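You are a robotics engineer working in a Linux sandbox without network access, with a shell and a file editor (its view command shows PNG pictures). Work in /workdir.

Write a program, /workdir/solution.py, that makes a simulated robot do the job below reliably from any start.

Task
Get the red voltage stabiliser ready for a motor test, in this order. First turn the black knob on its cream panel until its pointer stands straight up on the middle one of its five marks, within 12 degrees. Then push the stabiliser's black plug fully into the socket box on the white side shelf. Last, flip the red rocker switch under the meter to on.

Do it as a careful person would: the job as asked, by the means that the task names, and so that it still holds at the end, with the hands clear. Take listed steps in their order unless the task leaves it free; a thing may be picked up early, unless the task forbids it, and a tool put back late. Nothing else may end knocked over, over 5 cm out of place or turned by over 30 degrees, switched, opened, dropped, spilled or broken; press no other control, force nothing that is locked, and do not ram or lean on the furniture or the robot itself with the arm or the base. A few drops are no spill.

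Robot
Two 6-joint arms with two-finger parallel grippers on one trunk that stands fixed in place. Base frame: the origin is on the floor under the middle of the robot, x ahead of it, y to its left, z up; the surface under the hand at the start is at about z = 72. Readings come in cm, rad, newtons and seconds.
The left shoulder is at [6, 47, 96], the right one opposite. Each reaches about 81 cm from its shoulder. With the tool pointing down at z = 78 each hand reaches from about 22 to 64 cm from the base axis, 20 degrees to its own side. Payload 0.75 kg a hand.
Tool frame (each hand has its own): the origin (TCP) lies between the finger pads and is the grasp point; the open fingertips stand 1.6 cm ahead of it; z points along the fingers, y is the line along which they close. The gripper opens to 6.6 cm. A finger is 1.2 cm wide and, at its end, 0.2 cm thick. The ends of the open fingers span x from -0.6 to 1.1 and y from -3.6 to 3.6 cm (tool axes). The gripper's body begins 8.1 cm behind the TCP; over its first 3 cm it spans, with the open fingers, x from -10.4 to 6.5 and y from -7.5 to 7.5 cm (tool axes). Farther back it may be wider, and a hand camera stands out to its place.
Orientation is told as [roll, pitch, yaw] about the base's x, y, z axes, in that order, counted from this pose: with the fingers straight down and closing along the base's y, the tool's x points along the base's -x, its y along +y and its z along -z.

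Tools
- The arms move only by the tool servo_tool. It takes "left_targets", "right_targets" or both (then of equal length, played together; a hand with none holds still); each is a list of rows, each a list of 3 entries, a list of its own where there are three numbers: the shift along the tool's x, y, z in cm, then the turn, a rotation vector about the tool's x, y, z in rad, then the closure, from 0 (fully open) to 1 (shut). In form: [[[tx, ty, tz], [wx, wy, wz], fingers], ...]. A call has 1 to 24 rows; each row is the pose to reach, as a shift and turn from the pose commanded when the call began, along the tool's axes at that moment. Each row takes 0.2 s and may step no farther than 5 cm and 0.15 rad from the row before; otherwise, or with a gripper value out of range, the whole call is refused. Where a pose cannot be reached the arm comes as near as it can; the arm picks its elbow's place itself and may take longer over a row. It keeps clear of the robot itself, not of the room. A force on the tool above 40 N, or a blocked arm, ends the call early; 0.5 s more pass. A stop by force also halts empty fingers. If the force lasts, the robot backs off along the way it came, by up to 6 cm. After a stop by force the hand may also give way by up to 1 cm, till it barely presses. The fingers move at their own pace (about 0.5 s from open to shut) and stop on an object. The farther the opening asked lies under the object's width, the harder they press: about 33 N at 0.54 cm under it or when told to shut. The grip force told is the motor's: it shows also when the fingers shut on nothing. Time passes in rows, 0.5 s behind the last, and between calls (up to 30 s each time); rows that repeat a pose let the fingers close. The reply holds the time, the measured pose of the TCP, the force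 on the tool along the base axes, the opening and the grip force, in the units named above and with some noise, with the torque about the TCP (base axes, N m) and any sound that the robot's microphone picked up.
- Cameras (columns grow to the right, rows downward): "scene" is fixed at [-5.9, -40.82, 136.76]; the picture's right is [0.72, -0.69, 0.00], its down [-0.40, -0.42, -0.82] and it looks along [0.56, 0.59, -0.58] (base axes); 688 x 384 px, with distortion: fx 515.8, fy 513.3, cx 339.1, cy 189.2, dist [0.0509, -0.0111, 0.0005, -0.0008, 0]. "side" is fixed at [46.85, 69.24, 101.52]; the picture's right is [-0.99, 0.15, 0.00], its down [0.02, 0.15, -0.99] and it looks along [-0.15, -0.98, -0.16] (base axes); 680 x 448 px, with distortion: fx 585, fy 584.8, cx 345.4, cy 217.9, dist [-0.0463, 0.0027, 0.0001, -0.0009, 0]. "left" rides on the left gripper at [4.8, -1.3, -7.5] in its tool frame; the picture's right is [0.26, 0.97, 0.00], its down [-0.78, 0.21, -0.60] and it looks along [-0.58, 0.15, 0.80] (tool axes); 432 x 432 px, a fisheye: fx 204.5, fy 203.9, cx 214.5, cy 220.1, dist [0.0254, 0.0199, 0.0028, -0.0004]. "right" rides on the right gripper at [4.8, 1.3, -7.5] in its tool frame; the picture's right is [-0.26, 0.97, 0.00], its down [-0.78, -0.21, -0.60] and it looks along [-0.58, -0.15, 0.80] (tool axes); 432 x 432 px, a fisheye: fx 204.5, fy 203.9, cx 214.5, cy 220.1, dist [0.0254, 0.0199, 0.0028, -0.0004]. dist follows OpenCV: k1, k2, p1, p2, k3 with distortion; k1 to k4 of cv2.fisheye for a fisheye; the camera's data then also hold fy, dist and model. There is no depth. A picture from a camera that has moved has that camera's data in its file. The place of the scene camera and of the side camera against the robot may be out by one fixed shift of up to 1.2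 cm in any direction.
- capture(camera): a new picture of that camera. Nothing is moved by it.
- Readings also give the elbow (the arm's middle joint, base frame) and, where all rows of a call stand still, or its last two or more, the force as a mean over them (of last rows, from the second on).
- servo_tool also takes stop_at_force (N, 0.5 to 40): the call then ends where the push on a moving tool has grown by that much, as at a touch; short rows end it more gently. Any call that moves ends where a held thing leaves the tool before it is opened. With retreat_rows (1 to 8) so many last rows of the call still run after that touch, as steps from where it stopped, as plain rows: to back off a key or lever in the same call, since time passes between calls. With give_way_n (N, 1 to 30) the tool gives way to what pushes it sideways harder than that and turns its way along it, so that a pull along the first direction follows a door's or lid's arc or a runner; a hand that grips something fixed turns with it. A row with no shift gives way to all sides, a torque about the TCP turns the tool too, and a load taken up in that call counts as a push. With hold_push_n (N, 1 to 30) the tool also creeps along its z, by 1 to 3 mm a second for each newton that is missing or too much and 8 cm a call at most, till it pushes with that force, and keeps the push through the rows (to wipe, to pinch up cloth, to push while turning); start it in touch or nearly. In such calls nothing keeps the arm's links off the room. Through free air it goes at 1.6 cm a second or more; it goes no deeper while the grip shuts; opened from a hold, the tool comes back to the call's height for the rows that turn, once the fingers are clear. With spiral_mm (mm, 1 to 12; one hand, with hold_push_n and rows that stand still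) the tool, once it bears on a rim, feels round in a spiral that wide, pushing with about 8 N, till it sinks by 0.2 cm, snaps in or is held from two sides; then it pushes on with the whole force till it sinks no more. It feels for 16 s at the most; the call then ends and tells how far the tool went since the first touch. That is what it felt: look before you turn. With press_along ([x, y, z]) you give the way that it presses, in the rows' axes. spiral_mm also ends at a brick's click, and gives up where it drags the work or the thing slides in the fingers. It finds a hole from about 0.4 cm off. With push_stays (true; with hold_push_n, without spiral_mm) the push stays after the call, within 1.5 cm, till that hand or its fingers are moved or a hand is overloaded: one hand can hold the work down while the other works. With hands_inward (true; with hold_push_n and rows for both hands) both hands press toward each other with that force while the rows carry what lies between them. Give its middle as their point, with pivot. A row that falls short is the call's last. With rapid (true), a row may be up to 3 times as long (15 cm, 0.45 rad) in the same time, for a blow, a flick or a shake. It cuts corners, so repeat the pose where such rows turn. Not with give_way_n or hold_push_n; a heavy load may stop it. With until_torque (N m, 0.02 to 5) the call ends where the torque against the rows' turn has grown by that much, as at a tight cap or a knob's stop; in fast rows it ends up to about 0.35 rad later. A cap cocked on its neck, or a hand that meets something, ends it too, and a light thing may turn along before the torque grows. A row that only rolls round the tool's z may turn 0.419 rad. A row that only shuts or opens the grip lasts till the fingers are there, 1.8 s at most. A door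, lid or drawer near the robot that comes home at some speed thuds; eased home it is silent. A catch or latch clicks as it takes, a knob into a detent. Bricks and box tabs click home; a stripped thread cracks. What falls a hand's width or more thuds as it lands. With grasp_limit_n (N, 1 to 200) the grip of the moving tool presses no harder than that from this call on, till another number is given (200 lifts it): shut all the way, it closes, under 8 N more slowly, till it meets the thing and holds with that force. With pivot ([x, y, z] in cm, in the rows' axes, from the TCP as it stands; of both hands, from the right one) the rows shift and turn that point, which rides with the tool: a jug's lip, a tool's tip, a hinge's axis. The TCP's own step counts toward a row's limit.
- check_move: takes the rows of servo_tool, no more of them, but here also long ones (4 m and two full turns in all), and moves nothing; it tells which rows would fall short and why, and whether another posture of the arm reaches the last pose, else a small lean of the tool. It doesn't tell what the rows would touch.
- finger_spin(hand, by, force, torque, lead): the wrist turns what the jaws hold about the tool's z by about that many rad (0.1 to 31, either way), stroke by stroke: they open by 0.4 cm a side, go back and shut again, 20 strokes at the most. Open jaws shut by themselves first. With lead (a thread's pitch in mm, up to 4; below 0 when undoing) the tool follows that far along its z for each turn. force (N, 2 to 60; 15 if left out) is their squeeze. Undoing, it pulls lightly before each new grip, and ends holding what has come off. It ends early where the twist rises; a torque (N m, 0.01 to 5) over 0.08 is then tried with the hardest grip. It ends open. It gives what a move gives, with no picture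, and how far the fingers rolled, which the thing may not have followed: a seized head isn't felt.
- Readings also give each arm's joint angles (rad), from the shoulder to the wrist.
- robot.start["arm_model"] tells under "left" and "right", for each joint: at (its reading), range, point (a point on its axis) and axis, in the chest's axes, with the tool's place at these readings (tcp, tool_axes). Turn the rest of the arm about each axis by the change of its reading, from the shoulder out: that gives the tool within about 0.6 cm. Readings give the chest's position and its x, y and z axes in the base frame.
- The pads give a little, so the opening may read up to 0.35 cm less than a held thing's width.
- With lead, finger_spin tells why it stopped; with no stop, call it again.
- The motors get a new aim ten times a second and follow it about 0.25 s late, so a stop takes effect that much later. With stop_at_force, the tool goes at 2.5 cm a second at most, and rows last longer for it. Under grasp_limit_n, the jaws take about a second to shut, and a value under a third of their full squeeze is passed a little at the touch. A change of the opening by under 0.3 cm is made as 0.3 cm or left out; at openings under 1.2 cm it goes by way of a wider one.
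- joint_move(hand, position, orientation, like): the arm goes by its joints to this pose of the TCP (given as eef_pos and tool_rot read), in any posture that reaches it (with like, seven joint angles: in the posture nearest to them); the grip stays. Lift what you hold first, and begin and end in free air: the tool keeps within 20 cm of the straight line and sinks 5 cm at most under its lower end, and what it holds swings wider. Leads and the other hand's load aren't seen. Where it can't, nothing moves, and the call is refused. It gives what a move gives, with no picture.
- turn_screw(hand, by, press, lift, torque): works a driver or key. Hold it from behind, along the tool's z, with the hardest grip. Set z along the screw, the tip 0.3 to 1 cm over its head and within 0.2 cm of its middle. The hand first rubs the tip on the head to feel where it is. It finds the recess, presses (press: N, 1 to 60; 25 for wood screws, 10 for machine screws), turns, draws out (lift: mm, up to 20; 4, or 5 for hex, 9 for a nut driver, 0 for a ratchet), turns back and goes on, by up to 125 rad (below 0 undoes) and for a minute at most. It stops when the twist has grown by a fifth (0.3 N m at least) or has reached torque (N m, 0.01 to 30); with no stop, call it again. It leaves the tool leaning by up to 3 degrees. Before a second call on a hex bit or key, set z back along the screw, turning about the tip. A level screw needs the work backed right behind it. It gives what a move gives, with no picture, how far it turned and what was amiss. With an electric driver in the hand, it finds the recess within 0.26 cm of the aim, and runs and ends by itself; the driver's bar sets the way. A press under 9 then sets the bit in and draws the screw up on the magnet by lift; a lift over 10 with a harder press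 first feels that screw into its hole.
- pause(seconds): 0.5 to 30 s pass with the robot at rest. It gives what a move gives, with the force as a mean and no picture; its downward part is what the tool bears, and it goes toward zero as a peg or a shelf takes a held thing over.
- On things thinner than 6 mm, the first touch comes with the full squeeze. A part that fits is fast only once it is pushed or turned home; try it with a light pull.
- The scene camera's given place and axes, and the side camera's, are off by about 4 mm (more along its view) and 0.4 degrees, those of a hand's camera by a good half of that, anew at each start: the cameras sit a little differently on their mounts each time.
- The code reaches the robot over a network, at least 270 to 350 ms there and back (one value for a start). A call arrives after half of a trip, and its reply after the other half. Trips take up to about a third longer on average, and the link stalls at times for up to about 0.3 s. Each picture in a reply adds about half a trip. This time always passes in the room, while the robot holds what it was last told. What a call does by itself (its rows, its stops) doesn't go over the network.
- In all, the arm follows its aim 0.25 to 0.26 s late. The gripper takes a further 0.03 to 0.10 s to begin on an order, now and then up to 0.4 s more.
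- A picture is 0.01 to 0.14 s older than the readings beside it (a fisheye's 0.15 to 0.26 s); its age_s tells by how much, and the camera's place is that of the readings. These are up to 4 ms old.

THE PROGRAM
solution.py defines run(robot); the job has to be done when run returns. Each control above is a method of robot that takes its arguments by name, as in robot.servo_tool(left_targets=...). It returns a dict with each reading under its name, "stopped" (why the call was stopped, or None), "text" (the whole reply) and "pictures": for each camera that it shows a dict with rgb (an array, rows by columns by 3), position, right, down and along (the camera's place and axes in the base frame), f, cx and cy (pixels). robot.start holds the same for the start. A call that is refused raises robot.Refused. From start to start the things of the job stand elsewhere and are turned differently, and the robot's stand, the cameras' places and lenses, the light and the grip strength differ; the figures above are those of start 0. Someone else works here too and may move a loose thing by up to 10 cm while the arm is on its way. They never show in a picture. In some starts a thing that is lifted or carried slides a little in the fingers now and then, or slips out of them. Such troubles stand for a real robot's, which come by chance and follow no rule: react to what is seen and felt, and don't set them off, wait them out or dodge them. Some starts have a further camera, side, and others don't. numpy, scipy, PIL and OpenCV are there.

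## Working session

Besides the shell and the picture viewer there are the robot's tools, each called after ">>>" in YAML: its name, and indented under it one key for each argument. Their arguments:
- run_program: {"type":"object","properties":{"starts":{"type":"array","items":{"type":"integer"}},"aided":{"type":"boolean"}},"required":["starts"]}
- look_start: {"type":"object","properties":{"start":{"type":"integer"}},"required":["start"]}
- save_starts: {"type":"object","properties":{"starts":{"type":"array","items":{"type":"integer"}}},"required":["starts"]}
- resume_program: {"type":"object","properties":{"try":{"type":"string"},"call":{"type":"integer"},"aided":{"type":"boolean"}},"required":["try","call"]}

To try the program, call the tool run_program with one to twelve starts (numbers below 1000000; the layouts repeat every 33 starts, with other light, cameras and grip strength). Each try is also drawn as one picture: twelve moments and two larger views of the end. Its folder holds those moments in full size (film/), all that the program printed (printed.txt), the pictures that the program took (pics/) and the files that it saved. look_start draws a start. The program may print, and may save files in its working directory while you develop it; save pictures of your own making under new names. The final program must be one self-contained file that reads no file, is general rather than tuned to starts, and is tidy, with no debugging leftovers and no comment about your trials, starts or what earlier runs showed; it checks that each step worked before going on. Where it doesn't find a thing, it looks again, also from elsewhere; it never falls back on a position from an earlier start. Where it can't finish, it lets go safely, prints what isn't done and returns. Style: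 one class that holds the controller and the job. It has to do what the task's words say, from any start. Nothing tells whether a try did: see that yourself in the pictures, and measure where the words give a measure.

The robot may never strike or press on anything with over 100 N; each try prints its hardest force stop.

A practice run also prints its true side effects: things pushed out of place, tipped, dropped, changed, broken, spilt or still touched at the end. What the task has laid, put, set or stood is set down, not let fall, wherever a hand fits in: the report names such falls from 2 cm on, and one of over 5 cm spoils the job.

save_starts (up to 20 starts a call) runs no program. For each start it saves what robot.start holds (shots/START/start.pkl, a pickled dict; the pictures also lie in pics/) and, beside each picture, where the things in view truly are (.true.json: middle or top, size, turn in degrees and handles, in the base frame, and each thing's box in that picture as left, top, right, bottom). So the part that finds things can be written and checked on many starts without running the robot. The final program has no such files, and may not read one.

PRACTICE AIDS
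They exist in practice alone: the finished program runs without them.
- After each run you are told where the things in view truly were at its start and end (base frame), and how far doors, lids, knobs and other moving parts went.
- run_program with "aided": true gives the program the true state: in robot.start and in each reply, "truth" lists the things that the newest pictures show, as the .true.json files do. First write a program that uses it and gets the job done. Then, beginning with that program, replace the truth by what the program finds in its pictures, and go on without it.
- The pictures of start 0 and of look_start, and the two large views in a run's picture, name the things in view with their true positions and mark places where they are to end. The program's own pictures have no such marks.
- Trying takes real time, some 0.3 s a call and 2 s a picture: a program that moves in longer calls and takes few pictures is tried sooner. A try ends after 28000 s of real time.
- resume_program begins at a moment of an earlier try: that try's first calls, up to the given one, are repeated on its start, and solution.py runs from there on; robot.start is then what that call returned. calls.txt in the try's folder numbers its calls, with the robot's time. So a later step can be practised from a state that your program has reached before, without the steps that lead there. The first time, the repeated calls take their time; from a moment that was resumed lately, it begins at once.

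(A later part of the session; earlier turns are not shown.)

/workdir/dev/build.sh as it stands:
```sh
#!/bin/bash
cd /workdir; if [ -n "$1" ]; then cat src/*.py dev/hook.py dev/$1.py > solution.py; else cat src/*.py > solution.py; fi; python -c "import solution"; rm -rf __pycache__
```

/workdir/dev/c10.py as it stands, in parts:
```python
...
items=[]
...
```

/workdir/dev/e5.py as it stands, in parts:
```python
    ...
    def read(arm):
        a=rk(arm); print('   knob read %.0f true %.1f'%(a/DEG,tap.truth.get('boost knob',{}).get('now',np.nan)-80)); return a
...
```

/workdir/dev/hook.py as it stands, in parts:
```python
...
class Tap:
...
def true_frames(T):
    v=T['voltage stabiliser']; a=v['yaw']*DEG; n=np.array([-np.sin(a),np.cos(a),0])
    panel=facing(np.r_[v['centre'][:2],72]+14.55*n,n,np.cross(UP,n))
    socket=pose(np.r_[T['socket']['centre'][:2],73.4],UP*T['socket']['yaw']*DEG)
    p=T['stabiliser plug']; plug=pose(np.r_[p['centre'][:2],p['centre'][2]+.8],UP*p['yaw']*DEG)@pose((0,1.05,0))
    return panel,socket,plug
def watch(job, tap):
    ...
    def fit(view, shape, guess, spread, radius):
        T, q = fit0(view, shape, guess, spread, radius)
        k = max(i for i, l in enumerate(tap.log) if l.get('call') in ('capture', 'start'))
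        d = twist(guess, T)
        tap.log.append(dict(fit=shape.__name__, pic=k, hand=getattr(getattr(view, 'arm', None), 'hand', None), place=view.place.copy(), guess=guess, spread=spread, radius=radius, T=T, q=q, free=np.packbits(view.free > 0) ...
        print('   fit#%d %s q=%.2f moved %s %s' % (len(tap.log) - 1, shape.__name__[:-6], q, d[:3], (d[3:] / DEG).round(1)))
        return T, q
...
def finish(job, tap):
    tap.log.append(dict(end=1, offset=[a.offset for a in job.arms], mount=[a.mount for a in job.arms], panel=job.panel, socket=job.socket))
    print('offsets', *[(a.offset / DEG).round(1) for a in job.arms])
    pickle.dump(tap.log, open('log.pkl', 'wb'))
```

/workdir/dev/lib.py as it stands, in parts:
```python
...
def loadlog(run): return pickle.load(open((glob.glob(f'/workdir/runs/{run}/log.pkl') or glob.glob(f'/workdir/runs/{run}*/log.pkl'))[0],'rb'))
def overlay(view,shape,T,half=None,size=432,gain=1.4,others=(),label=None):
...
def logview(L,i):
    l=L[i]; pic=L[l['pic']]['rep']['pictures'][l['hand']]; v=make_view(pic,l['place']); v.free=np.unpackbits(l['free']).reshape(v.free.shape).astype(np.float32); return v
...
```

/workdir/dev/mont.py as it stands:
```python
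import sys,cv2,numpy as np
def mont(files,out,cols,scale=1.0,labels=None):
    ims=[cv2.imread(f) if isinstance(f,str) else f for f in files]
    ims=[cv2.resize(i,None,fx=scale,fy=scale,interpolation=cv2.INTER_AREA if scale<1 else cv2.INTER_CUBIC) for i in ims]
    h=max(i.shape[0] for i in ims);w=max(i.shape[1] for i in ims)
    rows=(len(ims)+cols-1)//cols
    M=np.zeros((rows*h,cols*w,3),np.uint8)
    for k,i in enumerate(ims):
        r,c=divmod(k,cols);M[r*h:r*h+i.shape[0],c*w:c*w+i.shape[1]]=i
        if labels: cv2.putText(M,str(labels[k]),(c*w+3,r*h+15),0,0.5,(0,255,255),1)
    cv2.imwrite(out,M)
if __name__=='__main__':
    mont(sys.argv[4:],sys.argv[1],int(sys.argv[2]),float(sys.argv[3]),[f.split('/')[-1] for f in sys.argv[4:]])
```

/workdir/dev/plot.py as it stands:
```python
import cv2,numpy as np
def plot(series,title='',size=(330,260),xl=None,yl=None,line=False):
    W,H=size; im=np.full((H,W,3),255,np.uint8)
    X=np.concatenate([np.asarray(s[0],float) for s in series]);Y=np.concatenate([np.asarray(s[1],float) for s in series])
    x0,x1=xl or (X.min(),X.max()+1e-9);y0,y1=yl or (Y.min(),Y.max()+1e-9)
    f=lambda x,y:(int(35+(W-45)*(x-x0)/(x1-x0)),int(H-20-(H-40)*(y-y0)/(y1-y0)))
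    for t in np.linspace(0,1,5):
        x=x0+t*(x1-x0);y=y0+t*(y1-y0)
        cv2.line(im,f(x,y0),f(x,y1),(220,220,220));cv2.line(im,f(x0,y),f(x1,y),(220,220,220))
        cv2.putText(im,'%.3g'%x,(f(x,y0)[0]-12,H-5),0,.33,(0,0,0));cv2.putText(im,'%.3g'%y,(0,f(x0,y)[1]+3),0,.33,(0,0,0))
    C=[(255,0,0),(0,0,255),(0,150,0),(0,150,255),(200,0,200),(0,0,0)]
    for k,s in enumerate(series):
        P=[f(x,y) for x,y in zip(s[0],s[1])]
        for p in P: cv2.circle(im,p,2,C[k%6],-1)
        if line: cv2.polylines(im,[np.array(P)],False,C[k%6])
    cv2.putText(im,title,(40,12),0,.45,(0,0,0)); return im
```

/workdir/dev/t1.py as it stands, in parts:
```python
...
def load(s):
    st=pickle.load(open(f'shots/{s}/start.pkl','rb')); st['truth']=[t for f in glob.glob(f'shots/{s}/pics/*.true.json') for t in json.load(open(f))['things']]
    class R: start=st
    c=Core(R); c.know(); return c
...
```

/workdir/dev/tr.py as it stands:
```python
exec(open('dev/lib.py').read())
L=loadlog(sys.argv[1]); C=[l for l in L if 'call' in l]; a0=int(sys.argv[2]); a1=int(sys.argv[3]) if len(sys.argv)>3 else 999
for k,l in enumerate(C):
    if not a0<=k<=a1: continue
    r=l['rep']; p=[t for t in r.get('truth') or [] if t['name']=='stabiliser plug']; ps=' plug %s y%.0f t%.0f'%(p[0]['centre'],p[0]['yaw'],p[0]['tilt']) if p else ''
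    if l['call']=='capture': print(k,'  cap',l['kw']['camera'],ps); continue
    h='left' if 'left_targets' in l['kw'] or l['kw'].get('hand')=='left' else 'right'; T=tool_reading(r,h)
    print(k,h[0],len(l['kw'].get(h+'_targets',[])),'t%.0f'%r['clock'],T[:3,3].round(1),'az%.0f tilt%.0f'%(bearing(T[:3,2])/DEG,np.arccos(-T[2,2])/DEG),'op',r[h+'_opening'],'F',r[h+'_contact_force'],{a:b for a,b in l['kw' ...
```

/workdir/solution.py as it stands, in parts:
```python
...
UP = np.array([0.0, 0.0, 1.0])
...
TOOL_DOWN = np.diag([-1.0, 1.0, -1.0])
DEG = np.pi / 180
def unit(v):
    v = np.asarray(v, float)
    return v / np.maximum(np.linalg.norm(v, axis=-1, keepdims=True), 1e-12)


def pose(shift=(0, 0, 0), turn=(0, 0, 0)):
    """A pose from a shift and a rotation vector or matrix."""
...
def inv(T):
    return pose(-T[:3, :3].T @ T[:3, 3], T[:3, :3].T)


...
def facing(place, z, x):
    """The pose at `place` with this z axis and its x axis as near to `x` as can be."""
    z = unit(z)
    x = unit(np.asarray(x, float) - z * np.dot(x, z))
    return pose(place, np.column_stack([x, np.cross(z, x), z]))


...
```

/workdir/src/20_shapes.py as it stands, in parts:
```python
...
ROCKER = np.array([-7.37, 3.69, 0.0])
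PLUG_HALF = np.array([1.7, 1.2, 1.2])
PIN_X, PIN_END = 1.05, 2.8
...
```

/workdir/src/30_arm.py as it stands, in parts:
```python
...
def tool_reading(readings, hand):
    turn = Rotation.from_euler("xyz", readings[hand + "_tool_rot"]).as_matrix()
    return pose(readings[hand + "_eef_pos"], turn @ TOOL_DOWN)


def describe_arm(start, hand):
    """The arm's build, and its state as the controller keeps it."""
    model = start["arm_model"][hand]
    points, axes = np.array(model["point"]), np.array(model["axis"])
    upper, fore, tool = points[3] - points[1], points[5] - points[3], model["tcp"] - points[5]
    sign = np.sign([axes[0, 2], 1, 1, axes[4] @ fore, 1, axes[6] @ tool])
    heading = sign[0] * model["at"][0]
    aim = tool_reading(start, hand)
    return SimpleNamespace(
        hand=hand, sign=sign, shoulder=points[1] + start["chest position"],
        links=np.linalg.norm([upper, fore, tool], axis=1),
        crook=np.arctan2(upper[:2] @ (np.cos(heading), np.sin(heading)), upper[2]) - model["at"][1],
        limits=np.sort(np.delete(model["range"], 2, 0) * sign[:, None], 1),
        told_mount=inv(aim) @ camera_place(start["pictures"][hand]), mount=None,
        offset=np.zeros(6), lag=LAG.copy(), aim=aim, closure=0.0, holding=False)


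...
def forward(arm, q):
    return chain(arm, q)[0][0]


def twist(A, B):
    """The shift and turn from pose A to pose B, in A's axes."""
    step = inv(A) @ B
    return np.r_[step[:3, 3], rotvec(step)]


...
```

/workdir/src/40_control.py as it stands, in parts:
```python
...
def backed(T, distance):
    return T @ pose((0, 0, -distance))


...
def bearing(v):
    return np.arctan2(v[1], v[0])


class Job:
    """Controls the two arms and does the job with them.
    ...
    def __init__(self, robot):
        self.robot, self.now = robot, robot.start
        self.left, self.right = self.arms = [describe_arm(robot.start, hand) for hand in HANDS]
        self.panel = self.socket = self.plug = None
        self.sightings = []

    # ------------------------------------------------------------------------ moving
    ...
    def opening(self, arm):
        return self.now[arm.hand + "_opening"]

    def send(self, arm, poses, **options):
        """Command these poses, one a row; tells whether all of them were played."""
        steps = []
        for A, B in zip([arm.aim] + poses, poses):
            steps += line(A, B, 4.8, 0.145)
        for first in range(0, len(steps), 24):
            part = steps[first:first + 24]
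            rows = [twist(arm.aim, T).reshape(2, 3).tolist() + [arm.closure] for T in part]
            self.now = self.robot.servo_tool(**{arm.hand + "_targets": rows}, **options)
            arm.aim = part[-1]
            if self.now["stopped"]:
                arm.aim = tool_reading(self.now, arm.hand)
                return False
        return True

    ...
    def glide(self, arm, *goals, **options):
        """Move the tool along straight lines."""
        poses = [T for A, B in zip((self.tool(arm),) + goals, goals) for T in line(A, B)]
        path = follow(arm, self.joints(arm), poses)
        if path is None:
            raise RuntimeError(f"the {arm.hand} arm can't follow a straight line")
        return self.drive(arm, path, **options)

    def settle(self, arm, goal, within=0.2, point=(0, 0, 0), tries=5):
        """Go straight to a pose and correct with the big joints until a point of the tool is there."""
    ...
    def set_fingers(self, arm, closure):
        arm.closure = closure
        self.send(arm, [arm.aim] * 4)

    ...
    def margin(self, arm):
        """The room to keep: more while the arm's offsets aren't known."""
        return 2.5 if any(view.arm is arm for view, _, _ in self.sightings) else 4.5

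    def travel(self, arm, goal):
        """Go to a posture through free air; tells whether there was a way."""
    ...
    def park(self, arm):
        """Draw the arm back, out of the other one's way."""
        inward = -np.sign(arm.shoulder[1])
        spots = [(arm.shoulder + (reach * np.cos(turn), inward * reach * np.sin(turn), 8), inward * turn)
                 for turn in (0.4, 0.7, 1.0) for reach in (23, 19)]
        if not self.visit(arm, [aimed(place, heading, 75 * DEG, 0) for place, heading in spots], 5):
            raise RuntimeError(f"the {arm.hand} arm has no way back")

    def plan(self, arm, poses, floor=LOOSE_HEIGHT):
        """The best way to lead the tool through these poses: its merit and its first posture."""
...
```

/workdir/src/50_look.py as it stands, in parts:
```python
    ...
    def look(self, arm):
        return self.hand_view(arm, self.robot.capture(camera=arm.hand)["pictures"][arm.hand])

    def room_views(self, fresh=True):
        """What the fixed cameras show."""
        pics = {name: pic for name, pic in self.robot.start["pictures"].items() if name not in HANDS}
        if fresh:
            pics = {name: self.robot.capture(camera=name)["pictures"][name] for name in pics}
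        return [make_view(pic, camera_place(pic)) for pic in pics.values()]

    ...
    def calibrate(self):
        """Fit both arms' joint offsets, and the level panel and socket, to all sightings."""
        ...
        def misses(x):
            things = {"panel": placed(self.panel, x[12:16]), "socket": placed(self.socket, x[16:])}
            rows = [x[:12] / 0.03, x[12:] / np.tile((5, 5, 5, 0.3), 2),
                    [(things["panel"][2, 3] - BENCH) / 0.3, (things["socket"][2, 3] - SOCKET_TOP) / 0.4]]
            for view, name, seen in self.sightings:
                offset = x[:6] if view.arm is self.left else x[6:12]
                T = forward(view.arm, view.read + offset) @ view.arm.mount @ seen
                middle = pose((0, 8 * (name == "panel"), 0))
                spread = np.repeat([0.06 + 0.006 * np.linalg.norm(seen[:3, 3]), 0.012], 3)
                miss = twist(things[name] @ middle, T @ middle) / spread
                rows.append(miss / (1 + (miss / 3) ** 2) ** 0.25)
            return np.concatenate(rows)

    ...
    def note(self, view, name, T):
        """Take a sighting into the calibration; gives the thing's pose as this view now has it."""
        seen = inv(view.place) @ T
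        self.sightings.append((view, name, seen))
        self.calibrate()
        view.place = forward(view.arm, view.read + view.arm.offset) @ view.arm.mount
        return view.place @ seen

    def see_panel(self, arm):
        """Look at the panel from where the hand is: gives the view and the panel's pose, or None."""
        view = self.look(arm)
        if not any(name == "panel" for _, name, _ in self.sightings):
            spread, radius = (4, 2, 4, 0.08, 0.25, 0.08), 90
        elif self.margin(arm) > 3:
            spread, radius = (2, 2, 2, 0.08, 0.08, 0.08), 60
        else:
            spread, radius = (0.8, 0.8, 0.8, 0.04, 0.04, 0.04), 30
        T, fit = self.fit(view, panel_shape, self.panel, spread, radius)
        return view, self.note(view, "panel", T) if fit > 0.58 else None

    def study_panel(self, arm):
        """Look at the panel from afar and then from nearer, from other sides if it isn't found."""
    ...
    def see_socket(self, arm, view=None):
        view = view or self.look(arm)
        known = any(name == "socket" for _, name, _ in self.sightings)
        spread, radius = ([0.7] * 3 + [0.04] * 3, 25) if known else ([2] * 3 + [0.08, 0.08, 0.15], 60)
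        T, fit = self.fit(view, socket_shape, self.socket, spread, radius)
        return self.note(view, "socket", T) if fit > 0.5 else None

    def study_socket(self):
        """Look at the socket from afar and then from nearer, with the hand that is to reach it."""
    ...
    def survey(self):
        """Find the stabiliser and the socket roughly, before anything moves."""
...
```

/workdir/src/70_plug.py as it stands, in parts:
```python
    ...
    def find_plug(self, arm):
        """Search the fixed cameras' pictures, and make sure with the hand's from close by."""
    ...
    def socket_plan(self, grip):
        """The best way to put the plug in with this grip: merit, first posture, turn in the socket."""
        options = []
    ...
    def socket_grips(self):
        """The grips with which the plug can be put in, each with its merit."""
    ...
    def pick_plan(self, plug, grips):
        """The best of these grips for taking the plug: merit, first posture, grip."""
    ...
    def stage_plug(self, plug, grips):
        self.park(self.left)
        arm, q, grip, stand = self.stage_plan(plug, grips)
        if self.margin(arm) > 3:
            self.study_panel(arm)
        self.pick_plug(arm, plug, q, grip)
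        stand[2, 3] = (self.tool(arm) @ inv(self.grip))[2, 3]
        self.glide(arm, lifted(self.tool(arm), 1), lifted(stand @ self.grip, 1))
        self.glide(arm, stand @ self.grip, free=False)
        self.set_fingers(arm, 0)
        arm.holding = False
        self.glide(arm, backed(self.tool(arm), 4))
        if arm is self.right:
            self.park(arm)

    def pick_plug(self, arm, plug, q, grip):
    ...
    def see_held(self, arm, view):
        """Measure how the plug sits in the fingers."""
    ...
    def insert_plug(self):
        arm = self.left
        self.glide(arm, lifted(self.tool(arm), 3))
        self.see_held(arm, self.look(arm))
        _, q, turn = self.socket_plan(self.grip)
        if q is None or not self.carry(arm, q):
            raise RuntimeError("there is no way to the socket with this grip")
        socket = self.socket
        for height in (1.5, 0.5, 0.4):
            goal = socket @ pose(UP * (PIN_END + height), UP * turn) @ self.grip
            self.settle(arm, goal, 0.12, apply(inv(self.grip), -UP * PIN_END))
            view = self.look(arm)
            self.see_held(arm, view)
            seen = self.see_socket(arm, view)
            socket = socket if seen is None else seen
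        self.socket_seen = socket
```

View /workdir/dev/m.png

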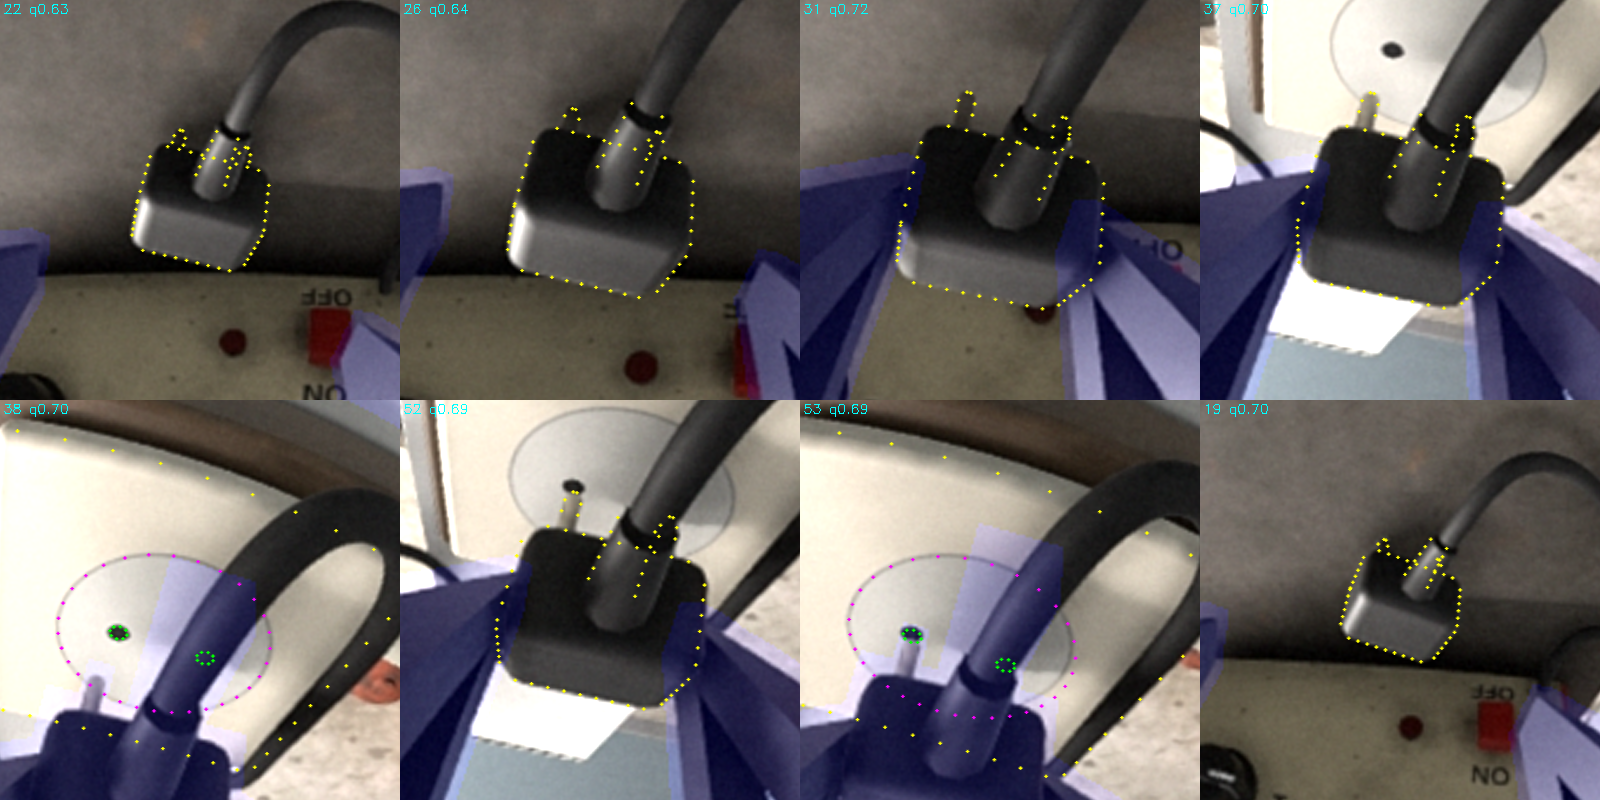

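```bash
cd /workdir; python - <<'EOF'
s=open('src/50_look.py').read()
s=s.replace('''            for view, name, seen in self.sightings:
                offset = x[:6] if view.arm is self.left else x[6:12]
                T = forward(view.arm, view.read + offset) @ view.arm.mount @ seen''','''            for arm, read, name, seen in self.sightings:
                T = forward(arm, read + (x[:6] if arm is self.left else x[6:12])) @ arm.mount @ seen''')
s=s.replace("self.sightings.append((view, name, seen))","self.sightings.append((view.arm, view.read, name, seen))")
s=s.replace('''        if not any(name == "panel" for _, name, _ in self.sightings):''','''        if not self.sighted("panel"):''')
s=s.replace('''        elif self.margin(arm) > 3:''','''        elif not arm.calibrated:''')
s=s.replace('''        known = any(name == "socket" for _, name, _ in self.sightings)
        spread, radius = ([0.7] * 3 + [0.04] * 3, 25) if known else ([2] * 3 + [0.08, 0.08, 0.15], 60)
''','''        spread, radius = [([2] * 3 + [0.08, 0.08, 0.15], 60), ([0.6] * 3 + [0.03] * 3, 25),
                          ([0.25] * 3 + [0.01] * 3, 10)][min(self.sighted("socket"), 2)]
''')
s=s.replace('''        self.calibrate()
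''','''        self.calibrate()
        view.arm.calibrated = True
''')
s=s.replace('''    def see_panel(self''','''    def sighted(self, name):
        return sum(sighting[2] == name for sighting in self.sightings)

    def see_panel(self''')
open('src/50_look.py','w').write(s)
s=open('src/40_control.py').read()
s=s.replace("return 2.5 if any(view.arm is arm for view, _, _ in self.sightings) else 4.5","return 2.5 if arm.calibrated else 4.5")
s=s.replace('''            arm.aim = part[-1]
''','''            self.heard += [text for text in self.now["text"].splitlines() if text.startswith("heard")]
            arm.aim = part[-1]
''').replace("        self.sightings = []\n","        self.sightings, self.heard = [], []\n")
open('src/40_control.py','w').write(s)
s=open('src/30_arm.py').read()
s=s.replace("offset=np.zeros(6), lag","offset=np.zeros(6), calibrated=False, lag"); open('src/30_arm.py','w').write(s)
s=open('src/70_plug.py').read()
s=s.replace("if self.margin(arm) > 3:","if not arm.calibrated:")
a=s.index("        socket = self.socket\n")
s=s[:a]+'''        socket = self.socket
        for height in (PIN_END + 1.5, PIN_END + 0.8):
            self.settle(arm, socket @ pose(UP * height, UP * turn) @ self.grip, 0.2, inv(self.grip)[:3, 3])
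            view = self.look(arm)
            self.see_held(arm, view)
            seen = self.see_socket(arm, view)
            socket = socket if seen is None else pose(seen[:3, 3], self.socket[:3, :3])
        for height in (PIN_END + 0.2, PLUG_HALF[2] + 0.5):
            self.settle(arm, socket @ pose(UP * height, UP * turn) @ self.grip, 0.12, inv(self.grip)[:3, 3])
        self.socket_seen = socket

    def push_down(self, arm, force, rows=10):
        """Push down; the soft joints need the push aimed toward the shoulder to come out straight."""
        tool = self.tool(arm)
        inward = unit((arm.shoulder - tool[:3, 3]) * (1, 1, 0))
        along = tool[:3, :3].T @ unit(0.45 * inward - UP)
        return self.send(arm, [arm.aim] * rows, hold_push_n=force, press_along=along.tolist())
'''
open('src/70_plug.py','w').write(s)
s=open('dev/hook.py').read()
s+='''def checkpoint(job, tap, name, **extra):
    import copy
    state={k:v for k,v in job.__dict__.items() if k!='robot' and not callable(v)}; state['now']={k:v for k,v in job.now.items() if k not in('pictures','truth')}
    call=len([l for l in tap.log if 'call' in l])-1
    tap.log.append(dict(checkpoint=name,at=call,state=pickle.dumps((state,extra,tap.truth,[k for k in tap.start['pictures']]))))
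    print('checkpoint',name,'call',call)
def restore(robot,blob):
    import base64,zlib
    state,extra,truth,cams=pickle.loads(zlib.decompress(base64.b64decode(blob))); tap=Tap(robot); tap.truth=truth; tap.start=dict(robot.start,pictures={k:None for k in cams})
    j=Job.__new__(Job); j.__dict__.update(state); j.robot=tap; watch(j,tap); return j,tap,extra
def rel(j,tap):
    P,S,G=true_frames(tap.truth); S=S if (S[:3,0]@j.socket[:3,0])>0 else S@pose(turn=UP*np.pi)
    d=inv(S)@G; return 'true plug in socket %s yaw %.1f tilt %d'%(d[:3,3],bearing(d[:3,0])/DEG,tap.truth['stabiliser plug']['tilt'])
'''
open('dev/hook.py','w').write(s)
EOF
cat > dev/resume.sh <<'EOF'
#!/bin/bash
# resume.sh run checkpoint script
cd /workdir; cat src/*.py dev/hook.py dev/$3.py > solution.py
python - $1 $2 <<'PY'
import sys,pickle,base64,zlib
L=pickle.load(open(f'runs/{sys.argv[1]}/log.pkl','rb')); l=[l for l in L if l.get('checkpoint')==sys.argv[2]][int(0)]
open('solution.py','a').write('\nBLOB=%r\n'%base64.b64encode(zlib.compress(l['state']))); print('call',l['at'])
PY
EOF
chmod +x dev/resume.sh
cat > src/80_switch.py <<'EOF'

    # ------------------------------------------------------------------------ the switch

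    def rocker_plan(self, arm):
        """The best way to press the rocker: merit, first posture, the tool's pitch and heading."""
        options = []
        for pitch, turn in itertools.product((34, 28, 39), (0, 12, -12, 24, -24)):
            touch = rocker_touch(self.panel, pitch * DEG, turn * DEG, 0.3)
            merit, q = self.plan(arm, [backed(touch, 5), touch], 2)
            options.append((merit - 0.02 * abs(turn), q, pitch * DEG, turn * DEG))
        return max(options, key=lambda option: option[0])

    def press_rocker(self, arm, depth):
        _, q, pitch, turn = self.rocker_plan(arm)
        if q is None or not self.travel(arm, q):
            raise RuntimeError("the switch is out of reach")
        panel = self.see_panel(arm)[1]
        panel = self.panel if panel is None else panel
        self.set_fingers(arm, 1)
        self.settle(arm, rocker_touch(panel, pitch, turn, 2.0), 0.15, FINGERTIP)
        self.glide(arm, rocker_touch(panel, pitch, turn, 0.6 - depth), free=False)
        self.glide(arm, rocker_touch(panel, pitch, turn, 2.0), backed(rocker_touch(panel, pitch, turn, 2.0), 4))
        self.set_fingers(arm, 0)
EOF
cat >> src/20_shapes.py <<'EOF'


def rocker_touch(panel, pitch, turn, height):
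    """The tool's pose with its shut fingertips this far out from the rocker's upper half."""
    lean = facing((0, 0, 0), (0, -np.sin(pitch), -np.cos(pitch)), (0, -1, 0))
    return panel @ pose(ROCKER + (0, 0.55, height), (0, turn, 0)) @ lean @ pose(-FINGERTIP)
EOF
sed -i 's/^PIN_X, PIN_END = .*/&\nFINGERTIP = np.array([-0.13, 0.0, 1.6])/' src/20_shapes.py
cat > dev/e6.py <<'EOF'
def est(j,tap):
    a=j.left; j.look(a); d=inv(j.socket_seen)@j.tool(a)@inv(j.grip); print('est',d[:3,3],'z',d[:3,2],'%.1f'%(bearing(d[:3,0])/DEG), rel(j,tap),'F',j.now['left_contact_force'],j.heard)
def run(robot):
    tap=Tap(robot); j=Job(tap); watch(j,tap)
    try:
        j.survey()
        for a in j.arms: j.park(a)
        a=j.left
        j.study_panel(a); j.study_socket(); G=j.socket_grips()
        for _ in range(3):
            plug=j.find_plug(a); print('plug',plug[:3,3],bearing(plug[:3,0])/DEG, plug[:3,2])
            m,q,grip=j.pick_plan(plug,G)
            if m>0.3: break
            j.stage_plug(plug,G)
        print('merit',m,'tool z',grip[:3,2])
        j.pick_plug(a,plug,q,grip); print('opening',j.opening(a))
        j.insert_plug(); est(j,tap); checkpoint(j,tap,'in')
        j.heard=[]
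        for f in (8,12,16,20,24):
            j.push_down(a,f); print(f,end=' '); est(j,tap)
            if j.heard: break
        r0=tool_reading(j.now,'left'); print('aim - reading',twist(r0,a.aim))
        j.send(a,[a.aim]*4); print('rest',twist(r0,tool_reading(j.now,'left')),j.now['left_contact_force'])
        j.push_down(a,1); print('eased',twist(r0,tool_reading(j.now,'left')),j.now['left_contact_force'])
        a.aim=tool_reading(j.now,'left')
        j.set_fingers(a,0); a.holding=False; print('open',twist(r0,tool_reading(j.now,'left')),j.now['left_contact_force'])
        j.glide(a,backed(j.tool(a),4),free=False); print('backed',twist(r0,tool_reading(j.now,'left')),j.now['left_contact_force'])
        r0=tool_reading(j.now,'left'); print('aim - reading',twist(r0,a.aim))
        j.now=tap.joint_move(hand='left',position=a.aim[:3,3].tolist(),orientation=Rotation.from_matrix(a.aim[:3,:3]@TOOL_DOWN).as_euler('xyz').tolist(),like=list(j.now['left_joint angles']))
        print('resync',twist(r0,tool_reading(j.now,'left')))
        v=j.look(a); print(rel(j,tap)); j.fit(v,plug_shape,j.socket_seen@pose(UP*1.25,UP*j.socket_plan(j.grip)[2]),[.3]*3+[.03]*3,10)
        j.park(a); checkpoint(j,tap,'out')
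        print([j.rocker_plan(x)[::2] for x in j.arms])
        a=max(j.arms,key=lambda x:j.rocker_plan(x)[0]+x.calibrated*5)
        j.heard=[]; j.press_rocker(a,0.4); print(j.heard); j.see_panel(a); j.park(a); j.room_views()
    finally: finish(j,tap)
EOF
dev/build.sh e6
```

```text
(no output)
```

>>> run_program:
  starts: [0,13]
  aided: true

```text
start 0: the program crashed; ended at 59 s after 21 calls; force stops 0; side effects: none; picture: runs/013_start0/film.png
truly, at the start (base frame, cm): boost knob middle [44.1, -19.7, 79.6], turned to 0.0 degrees (shut 0.0, open 160.0); stabiliser plug middle [38.7, 3.3, 74.0], turned -127.0 degrees; socket middle [57.3, 6.4, 72.5], turned 45.0 degrees; stabiliser switch middle [51.9, -11.1, 75.6], turned to -12.0 degrees (shut -12.0, open 12.0); voltage stabiliser middle [58.6, -26.3, 80.6], turned 50.0 degrees; stabiliser cord middle [52.0, 6.2, 71.9]; purple slot pick middle [44.4, -30.2, 73.0], turned 140.0 degrees; bearing cup middle [41.9, -38.0, 72.8], turned 45.0 degrees; wooden tool handle middle [48.3, -36.2, 73.3], turned 146.0 degrees; insulation film square middle [25.2, -39.4, 72.0], its own corners [[26.6, -40.3, 72.0], [26.2, -38.0, 72.0], [23.9, -38.5, 72.0], [24.3, -40.7, 72.0]], 100% lying open; insulation film square middle [27.4, -42.6, 72.0], its own corners [[27.5, -44.3, 72.0], [29.0, -42.6, 72.0], [27.2, -41.0, 72.0], [25.7, -42.7, 72.0]], 100% lying open; insulation film square middle [22.7, -41.9, 72.0], its own corners [[23.7, -43.2, 72.0], [24.0, -40.9, 72.0], [21.6, -40.6, 72.0], [21.4, -42.9, 72.0]], 100% lying open; insulation film square middle [24.8, -45.2, 72.0], its own corners [[24.5, -46.8, 72.0], [26.4, -45.6, 72.0], [25.2, -43.6, 72.0], [23.2, -44.8, 72.0]], 100%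 lying open; insulation film square middle [20.1, -44.5, 72.0], its own corners [[20.8, -46.0, 72.0], [21.7, -43.9, 72.0], [19.5, -42.9, 72.0], [18.6, -45.0, 72.0]], 100% lying open; insulation film square middle [22.3, -47.7, 72.0], its own corners [[21.5, -49.2, 72.0], [23.7, -48.6, 72.0], [23.1, -46.3, 72.0], [20.8, -46.9, 72.0]], 100% lying open; small motor rotor middle [44.9, -51.4, 74.0], turned 107.0 degrees
truly, at the end (base frame, cm): boost knob middle [44.1, -19.7, 79.6], turned to 0.0 degrees (shut 0.0, open 160.0); stabiliser plug middle [38.7, 3.3, 74.0], turned -127.0 degrees; socket middle [57.3, 6.4, 72.5], turned 45.0 degrees; stabiliser switch middle [51.9, -11.1, 75.6], turned to -12.0 degrees (shut -12.0, open 12.0); stabiliser cord middle [52.0, 6.2, 71.9]; voltage stabiliser middle [58.6, -26.3, 80.6], turned 50.0 degrees; purple slot pick middle [44.4, -30.2, 73.0], turned 140.0 degrees; wooden tool handle middle [48.3, -36.2, 73.3], turned 146.0 degrees; bearing cup middle [41.9, -38.0, 72.8], turned 45.0 degrees
truly, parts that move: boost knob turns from 0 (shut) to 160 (open) degrees: 0 at the start, 0 to 0 on the way, 0 at the end; stabiliser switch turns from -12 (shut) to 12 (open) degrees: -12 at the start, -12 to -12 on the way, -12 at the end
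> study_panel left call 2
   fit#5 panel q=0.81 moved [-0.08  0.39 -2.95] [0.8 1.3 0.1]
   fit#8 panel q=0.79 moved [-0.01 -0.03  0.05] [-0.2 -0.4  0.2]
   fit#11 socket q=0.70 moved [0.83 1.42 0.18] [1.1 0.2 0.1]
   fit#14 socket q=0.72 moved [ 0.05 -0.03 -0.14] [ 0.1  0.8 -0.2]
> find_plug left call 10
   fit#19 plug q=0.67 moved [-0.18 -0.04 -0.04] [ 3.5  1.9 -1.4]
plug [45.12  5.31 75.66] 132.9730487513143 [0.03 0.09 1.  ]
> stage_plug call 14
> study_panel right call 15
   fit#23 panel q=0.83 moved [ 1.34 -1.06 -0.31] [-2.  -0.4  2.6]
   fit#26 panel q=0.76 moved [-0.13  0.13 -0.24] [-0.1 -0.6 -0. ]
> pick_plug right call 19
   fit#29 plug q=0.45 moved [ 1.5   0.72 -0.14] [-0.5 -2.4  2. ]
offsets [ 0.6  0.2  0.  -0.1  0.1  0.3] [ 1.3  0.  -0.7 -2.3 -0.7  1.1]
Traceback (most recent call last):
  File "solution.py", line 1261, in run
    j.stage_plug(plug,G)
    ~~~~~~~~~~~~^^^^^^^^
  File "solution.py", line 1226, in g
    return f(*a, **k)
  File "solution.py", line 1102, in stage_plug
    self.pick_plug(arm, plug, q, grip)
    ~~~~~~~~~~~~~~^^^^^^^^^^^^^^^^^^^^
  File "solution.py", line 1226, in g
    return f(*a, **k)
  File "solution.py", line 1118, in pick_plug
    raise RuntimeError("the plug isn't where it was")
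RuntimeError: the plug isn't where it was

start 13: the program ran to its end; ended at 149 s after 72 calls; force stops 1, the hardest at 40 N; side effects: none; picture: runs/013_start13/film.png
truly, at the start (base frame, cm): boost knob middle [47.6, -16.1, 79.6], turned to 0.0 degrees (shut 0.0, open 160.0); stabiliser plug middle [32.7, -1.8, 74.0], turned 135.0 degrees; socket middle [60.8, 9.9, 72.5], turned 45.0 degrees; stabiliser switch middle [55.4, -7.6, 75.6], turned to -12.0 degrees (shut -12.0, open 12.0); purple slot pick middle [48.0, -26.6, 73.0], turned 140.0 degrees; voltage stabiliser middle [62.2, -22.8, 80.6], turned 50.0 degrees; bearing cup middle [45.5, -34.5, 72.8], turned 45.0 degrees; wooden tool handle middle [51.8, -32.6, 73.3], turned 146.0 degrees; insulation film square middle [28.8, -35.9, 72.0], its own corners [[30.2, -36.8, 72.0], [29.8, -34.5, 72.0], [27.4, -34.9, 72.0], [27.8, -37.2, 72.0]], 100% lying open; insulation film square middle [30.9, -39.1, 72.0], its own corners [[31.0, -40.8, 72.0], [32.6, -39.0, 72.0], [30.7, -37.5, 72.0], [29.2, -39.2, 72.0]], 100% lying open; insulation film square middle [26.2, -38.4, 72.0], its own corners [[27.3, -39.7, 72.0], [27.6, -37.4, 72.0], [25.2, -37.1, 72.0], [24.9, -39.4, 72.0]], 100% lying open; stabiliser cord middle [53.2, 6.7, 73.4]; steel pin middle [48.6, -40.5, 72.1], turned 45.0 degrees; insulation film square middle [28.3, -41.7, 72.0], its own corners [[28.0, -43.3, 72.0], [30.0, -42.1, 72.0], [28.7, -40.0, 72.0], [26.7, -41.2, 72.0]], 100% lying open; insulation film square middle [23.7, -40.9, 72.0], its own corners [[24.3, -42.5, 72.0], [25.2, -40.4, 72.0], [23.1, -39.4, 72.0], [22.1, -41.5, 72.0]], 100% lying open; insulation film square middle [25.8, -44.2, 72.0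], its own corners [[25.0, -45.7, 72.0], [27.2, -45.1, 72.0], [26.6, -42.7, 72.0], [24.4, -43.3, 72.0]], 100% lying open
truly, at the end (base frame, cm): boost knob middle [47.6, -16.1, 79.6], turned to 0.0 degrees (shut 0.0, open 160.0); stabiliser plug middle [60.0, 9.8, 73.1], turned -123.0 degrees; socket middle [60.8, 9.9, 72.5], turned 45.0 degrees; stabiliser switch middle [55.4, -7.6, 75.6], turned to -12.0 degrees (shut -12.0, open 12.0); insulation film square middle [26.2, -38.4, 72.0], its own corners [[27.3, -39.7, 72.0], [27.6, -37.4, 72.0], [25.2, -37.1, 72.0], [24.9, -39.4, 72.0]], 100% lying open; insulation film square middle [28.8, -35.9, 72.0], its own corners [[30.2, -36.8, 72.0], [29.8, -34.5, 72.0], [27.4, -34.9, 72.0], [27.8, -37.2, 72.0]], 100% lying open; insulation film square middle [28.3, -41.7, 72.0], its own corners [[28.0, -43.3, 72.0], [30.0, -42.1, 72.0], [28.7, -40.0, 72.0], [26.7, -41.2, 72.0]], 100% lying open; insulation film square middle [23.7, -40.9, 72.0], its own corners [[24.3, -42.5, 72.0], [25.2, -40.4, 72.0], [23.1, -39.4, 72.0], [22.1, -41.5, 72.0]], 100% lying open; insulation film square middle [30.9, -39.1, 72.0], its own corners [[31.0, -40.8, 72.0], [32.6, -39.0, 72.0], [30.7, -37.5, 72.0], [29.2, -39.2, 72.0]], 100% lying open; insulation film square middle [25.8, -44.2, 72.0], its own corners [[25.0, -45.7, 72.0], [27.2, -45.1, 72.0], [26.6, -42.7, 72.0], [24.4, -43.3, 72.0]], 100% lying open; ball bearing middle [21.2, -45.7, 72.5], turned 45.0 degrees; ball bearing middle [19.1, -49.5, 72.5], turned 45.0 degrees; bearing cup middle [45.5, -34.5, 72.8], turned 45.0 degrees; fibre slot wedge middle [17.7, -55.2, 72.1], turned 35.0 degrees; small motor rotor middle [48.4, -47.9, 74.0], turned 107.0 degrees; purple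 slot pick middle [48.0, -26.6, 73.0], turned 140.0 degrees
truly, parts that move: boost knob turns from 0 (shut) to 160 (open) degrees: 0 at the start, 0 to 0 on the way, 0 at the end; stabiliser switch turns from -12 (shut) to 12 (open) degrees: -12 at the start, -12 to -12 on the way, -12 at the end; lighter button slides from 0 (shut) to 4 (open) mm: -0 at the start, -0 to -0 on the way, -0 at the end; voltmeter needle turns from 0 (shut) to 90 (open) degrees: -0 at the start, -0 to -0 on the way, -0 at the end
 1.7160840798509869 tool z [ 0.    0.68 -0.73]
> pick_plug left call 14
   fit#22 plug q=0.68 moved [0.17 0.08 0.3 ] [ 5.2  2.6 -0.6]
   fit#26 plug q=0.68 moved [ 0.05 -0.18 -0.  ] [-3.6  0.1 -2.3]
opening 3.32
> insert_plug call 21
   fit#31 plug q=0.61 moved [-0.04 -0.07  0.01] [-0.  -0.9 -0.1]
   fit#35 plug q=0.63 moved [-0.02  0.15 -0.08] [-0.9 -0.5 -0.3]
   fit#36 socket q=0.71 moved [ 0.52 -0.04 -0.1 ] [-0.2 -0.5 -0. ]
   fit#40 plug q=0.60 moved [-0.01 -0.23  0.11] [-5.4 -0.4 -1.2]
   fit#41 socket q=0.71 moved [ 0.21  0.02 -0.07] [-0.4 -0.1 -0. ]
est [-0.03  0.01  1.7 ] z [ 0.01 -0.    1.  ] -179.7 true plug in socket [-0.09 -0.2   1.7 ] yaw -177.0 tilt 6 F [-10.5, 6.0, 9.5] []
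checkpoint in call 37
8 est [-0.01  0.01  1.23] z [-0.    0.04  1.  ] -179.6 true plug in socket [-0.16 -0.27  1.2 ] yaw -177.0 tilt 8 F [6.7, -3.4, 8.2] []
12 est [-0.04  0.41  0.44] z [-0.01  0.08  1.  ] -180.0 true plug in socket [-0.18  0.15  0.5 ] yaw -178.0 tilt 7 F [10.0, -8.2, 16.2] []
16 est [-0.03  0.49  0.44] z [-0.01  0.12  0.99] 179.8 true plug in socket [-0.26  0.22  0.5 ] yaw -179.0 tilt 7 F [11.1, -9.1, 28.5] []
   [call 44 servo_tool stopped: stopped in row 10 (left hand): the force on the tool passed its limit at 40 N (the readings are from after the stop); the commanded pose is now the measured one]
20 est [-0.06  0.51  0.37] z [-0.01  0.16  0.99] 179.7 true plug in socket [-0.19  0.29  0.5 ] yaw -179.0 tilt 7 F [-4.7, 2.6, 1.2] []
24 est [0.03 0.46 0.33] z [-0.01  0.25  0.97] 179.8 true plug in socket [-0.28  0.22  0.5 ] yaw -180.0 tilt 8 F [1.3, -0.2, 23.5] []
aim - reading [-0.04 -0.26  0.05  0.01  0.09 -0.  ]
rest [ 0.01  0.   -0.01 -0.   -0.   -0.  ] [0.3, 0.3, 23.5]
eased [-0.09 -0.16  0.15  0.01  0.06 -0.  ] [-13.6, 10.3, 13.2]
open [-0.13 -0.15  0.18  0.01  0.06 -0.  ] [-3.7, 3.6, 2.2]
backed [ 1.21 -0.3  -3.54  0.    0.09 -0.  ] [15.5, -7.7, -10.6]
aim - reading [-3.3   0.65 -1.15 -0.01 -0.06  0.01]
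resync [-0.35  0.15 -0.23 -0.   -0.01  0.  ]
true plug in socket [-0.42 -0.53  0.5 ] yaw -168.0 tilt 8
   fit#67 plug q=0.41 moved [ 0.23  0.52 -0.85] [ 0.  -2.3 -0.4]
checkpoint out call 55
[(np.float64(-1.9596490691172177), 0.4886921905584123), (np.float64(0.10759722240275549), 0.6806784082777885)]
> press_rocker left 0.4 call 55
   fit#74 panel q=0.80 moved [-0.37  0.    0.1 ] [-0.1  0.3 -0.5]
['heard: click, click']
   fit#86 panel q=0.78 moved [-0.12 -0.01  0.03] [-0.1 -0.1 -0.3]
offsets [-0.   1.  -2.   1.7 -1.4 -3.3] [-0.  0. -0.  0.  0. -0.]
```

```bash
cd /workdir; python - <<'EOF'
exec(open('/workdir/dev/lib.py').read())
L=loadlog('013_start0'); I=[overlay(logview(L,19),plug_shape,L[19]['T'],size=400,half=130)]
L=loadlog('013_start13')
I+=[overlay(logview(L,i),globals()[L[i]['fit']],L[i]['T'],size=400,half=85,label=str(i)) for i in (26,31,35,40,41,67)]
I+=[overlay(logview(L,i),globals()[L[i]['fit']],L[i]['T'],size=400,half=200,label=str(i)) for i in (86,)]
mont(I,'dev/m.png',4)
EOF
python dev/tr.py 013_start13 53
```

```text
53   cap left  plug [60.0, 9.8, 73.1] y-123 t8
54 l 24 t112 [ 28.   31.6 103. ] az-74 tilt21 op 6.59 F [11.2, -5.3, 4.6]   
55 l 5 t114 [ 25.7  38.4 103.3] az-28 tilt13 op 6.59 F [9.0, -3.3, 7.6]   
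56 l 24 t119 [51.4 -2.6 77.3] az-39 tilt59 op 6.59 F [-11.6, 12.7, 8.9]   
57 l 1 t120 [51.4 -2.7 77.4] az-39 tilt59 op 6.59 F [-9.7, 11.0, 9.7]   
58   cap left  plug [60.0, 9.8, 73.1] y-123 t8
59 l 4 t124 [51.4 -2.7 77.4] az-39 tilt59 op 0.0 F [-5.5, 6.2, 6.4]   
60 l 7 t126 [53.6 -4.8 75.7] az-40 tilt59 op 0.0 F [-12.5, 8.5, 12.1]   
61 l 3 t128 [53.6 -4.6 75.6] az-39 tilt59 op 0.0 F [7.5, -5.6, -6.1]   
62 l 3 t129 [53.6 -4.7 75.6] az-40 tilt59 op 0.0 F [1.1, -1.6, -7.2]   
63 l 3 t130 [53.6 -4.7 75.7] az-40 tilt59 op 0.0 F [4.0, -4.8, -9.0]   
64 l 3 t132 [53.8 -4.9 76.4] az-40 tilt60 op 0.0 F [11.5, -10.2, -12.8]   
65 l 3 t133 [53.7 -4.8 76.3] az-40 tilt60 op 0.0 F [12.7, -11.0, -14.0]   
66 l 5 t135 [54.6 -6.2 75.2] az-41 tilt59 op 0.0 F [-15.5, 9.3, 15.4]  ['heard: click, click'] 
67 l 11 t138 [51.1 -2.4 78.3] az-39 tilt60 op 0.0 F [14.7, -13.2, -11.8]   
68 l 4 t141 [51.  -2.4 78.3] az-39 tilt60 op 6.59 F [0.7, -0.4, 0.1]   
69   cap left  plug [60.0, 9.8, 73.1] y-123 t8
70 l 24 t148 [ 25.4  37.9 103.8] az-28 tilt15 op 6.59 F [9.0, -5.5, 5.7]   
71   cap scene  plug [60.0, 9.8, 73.1] y-123 t8
72   cap side  plug [60.0, 9.8, 73.1] y-123 t8
```

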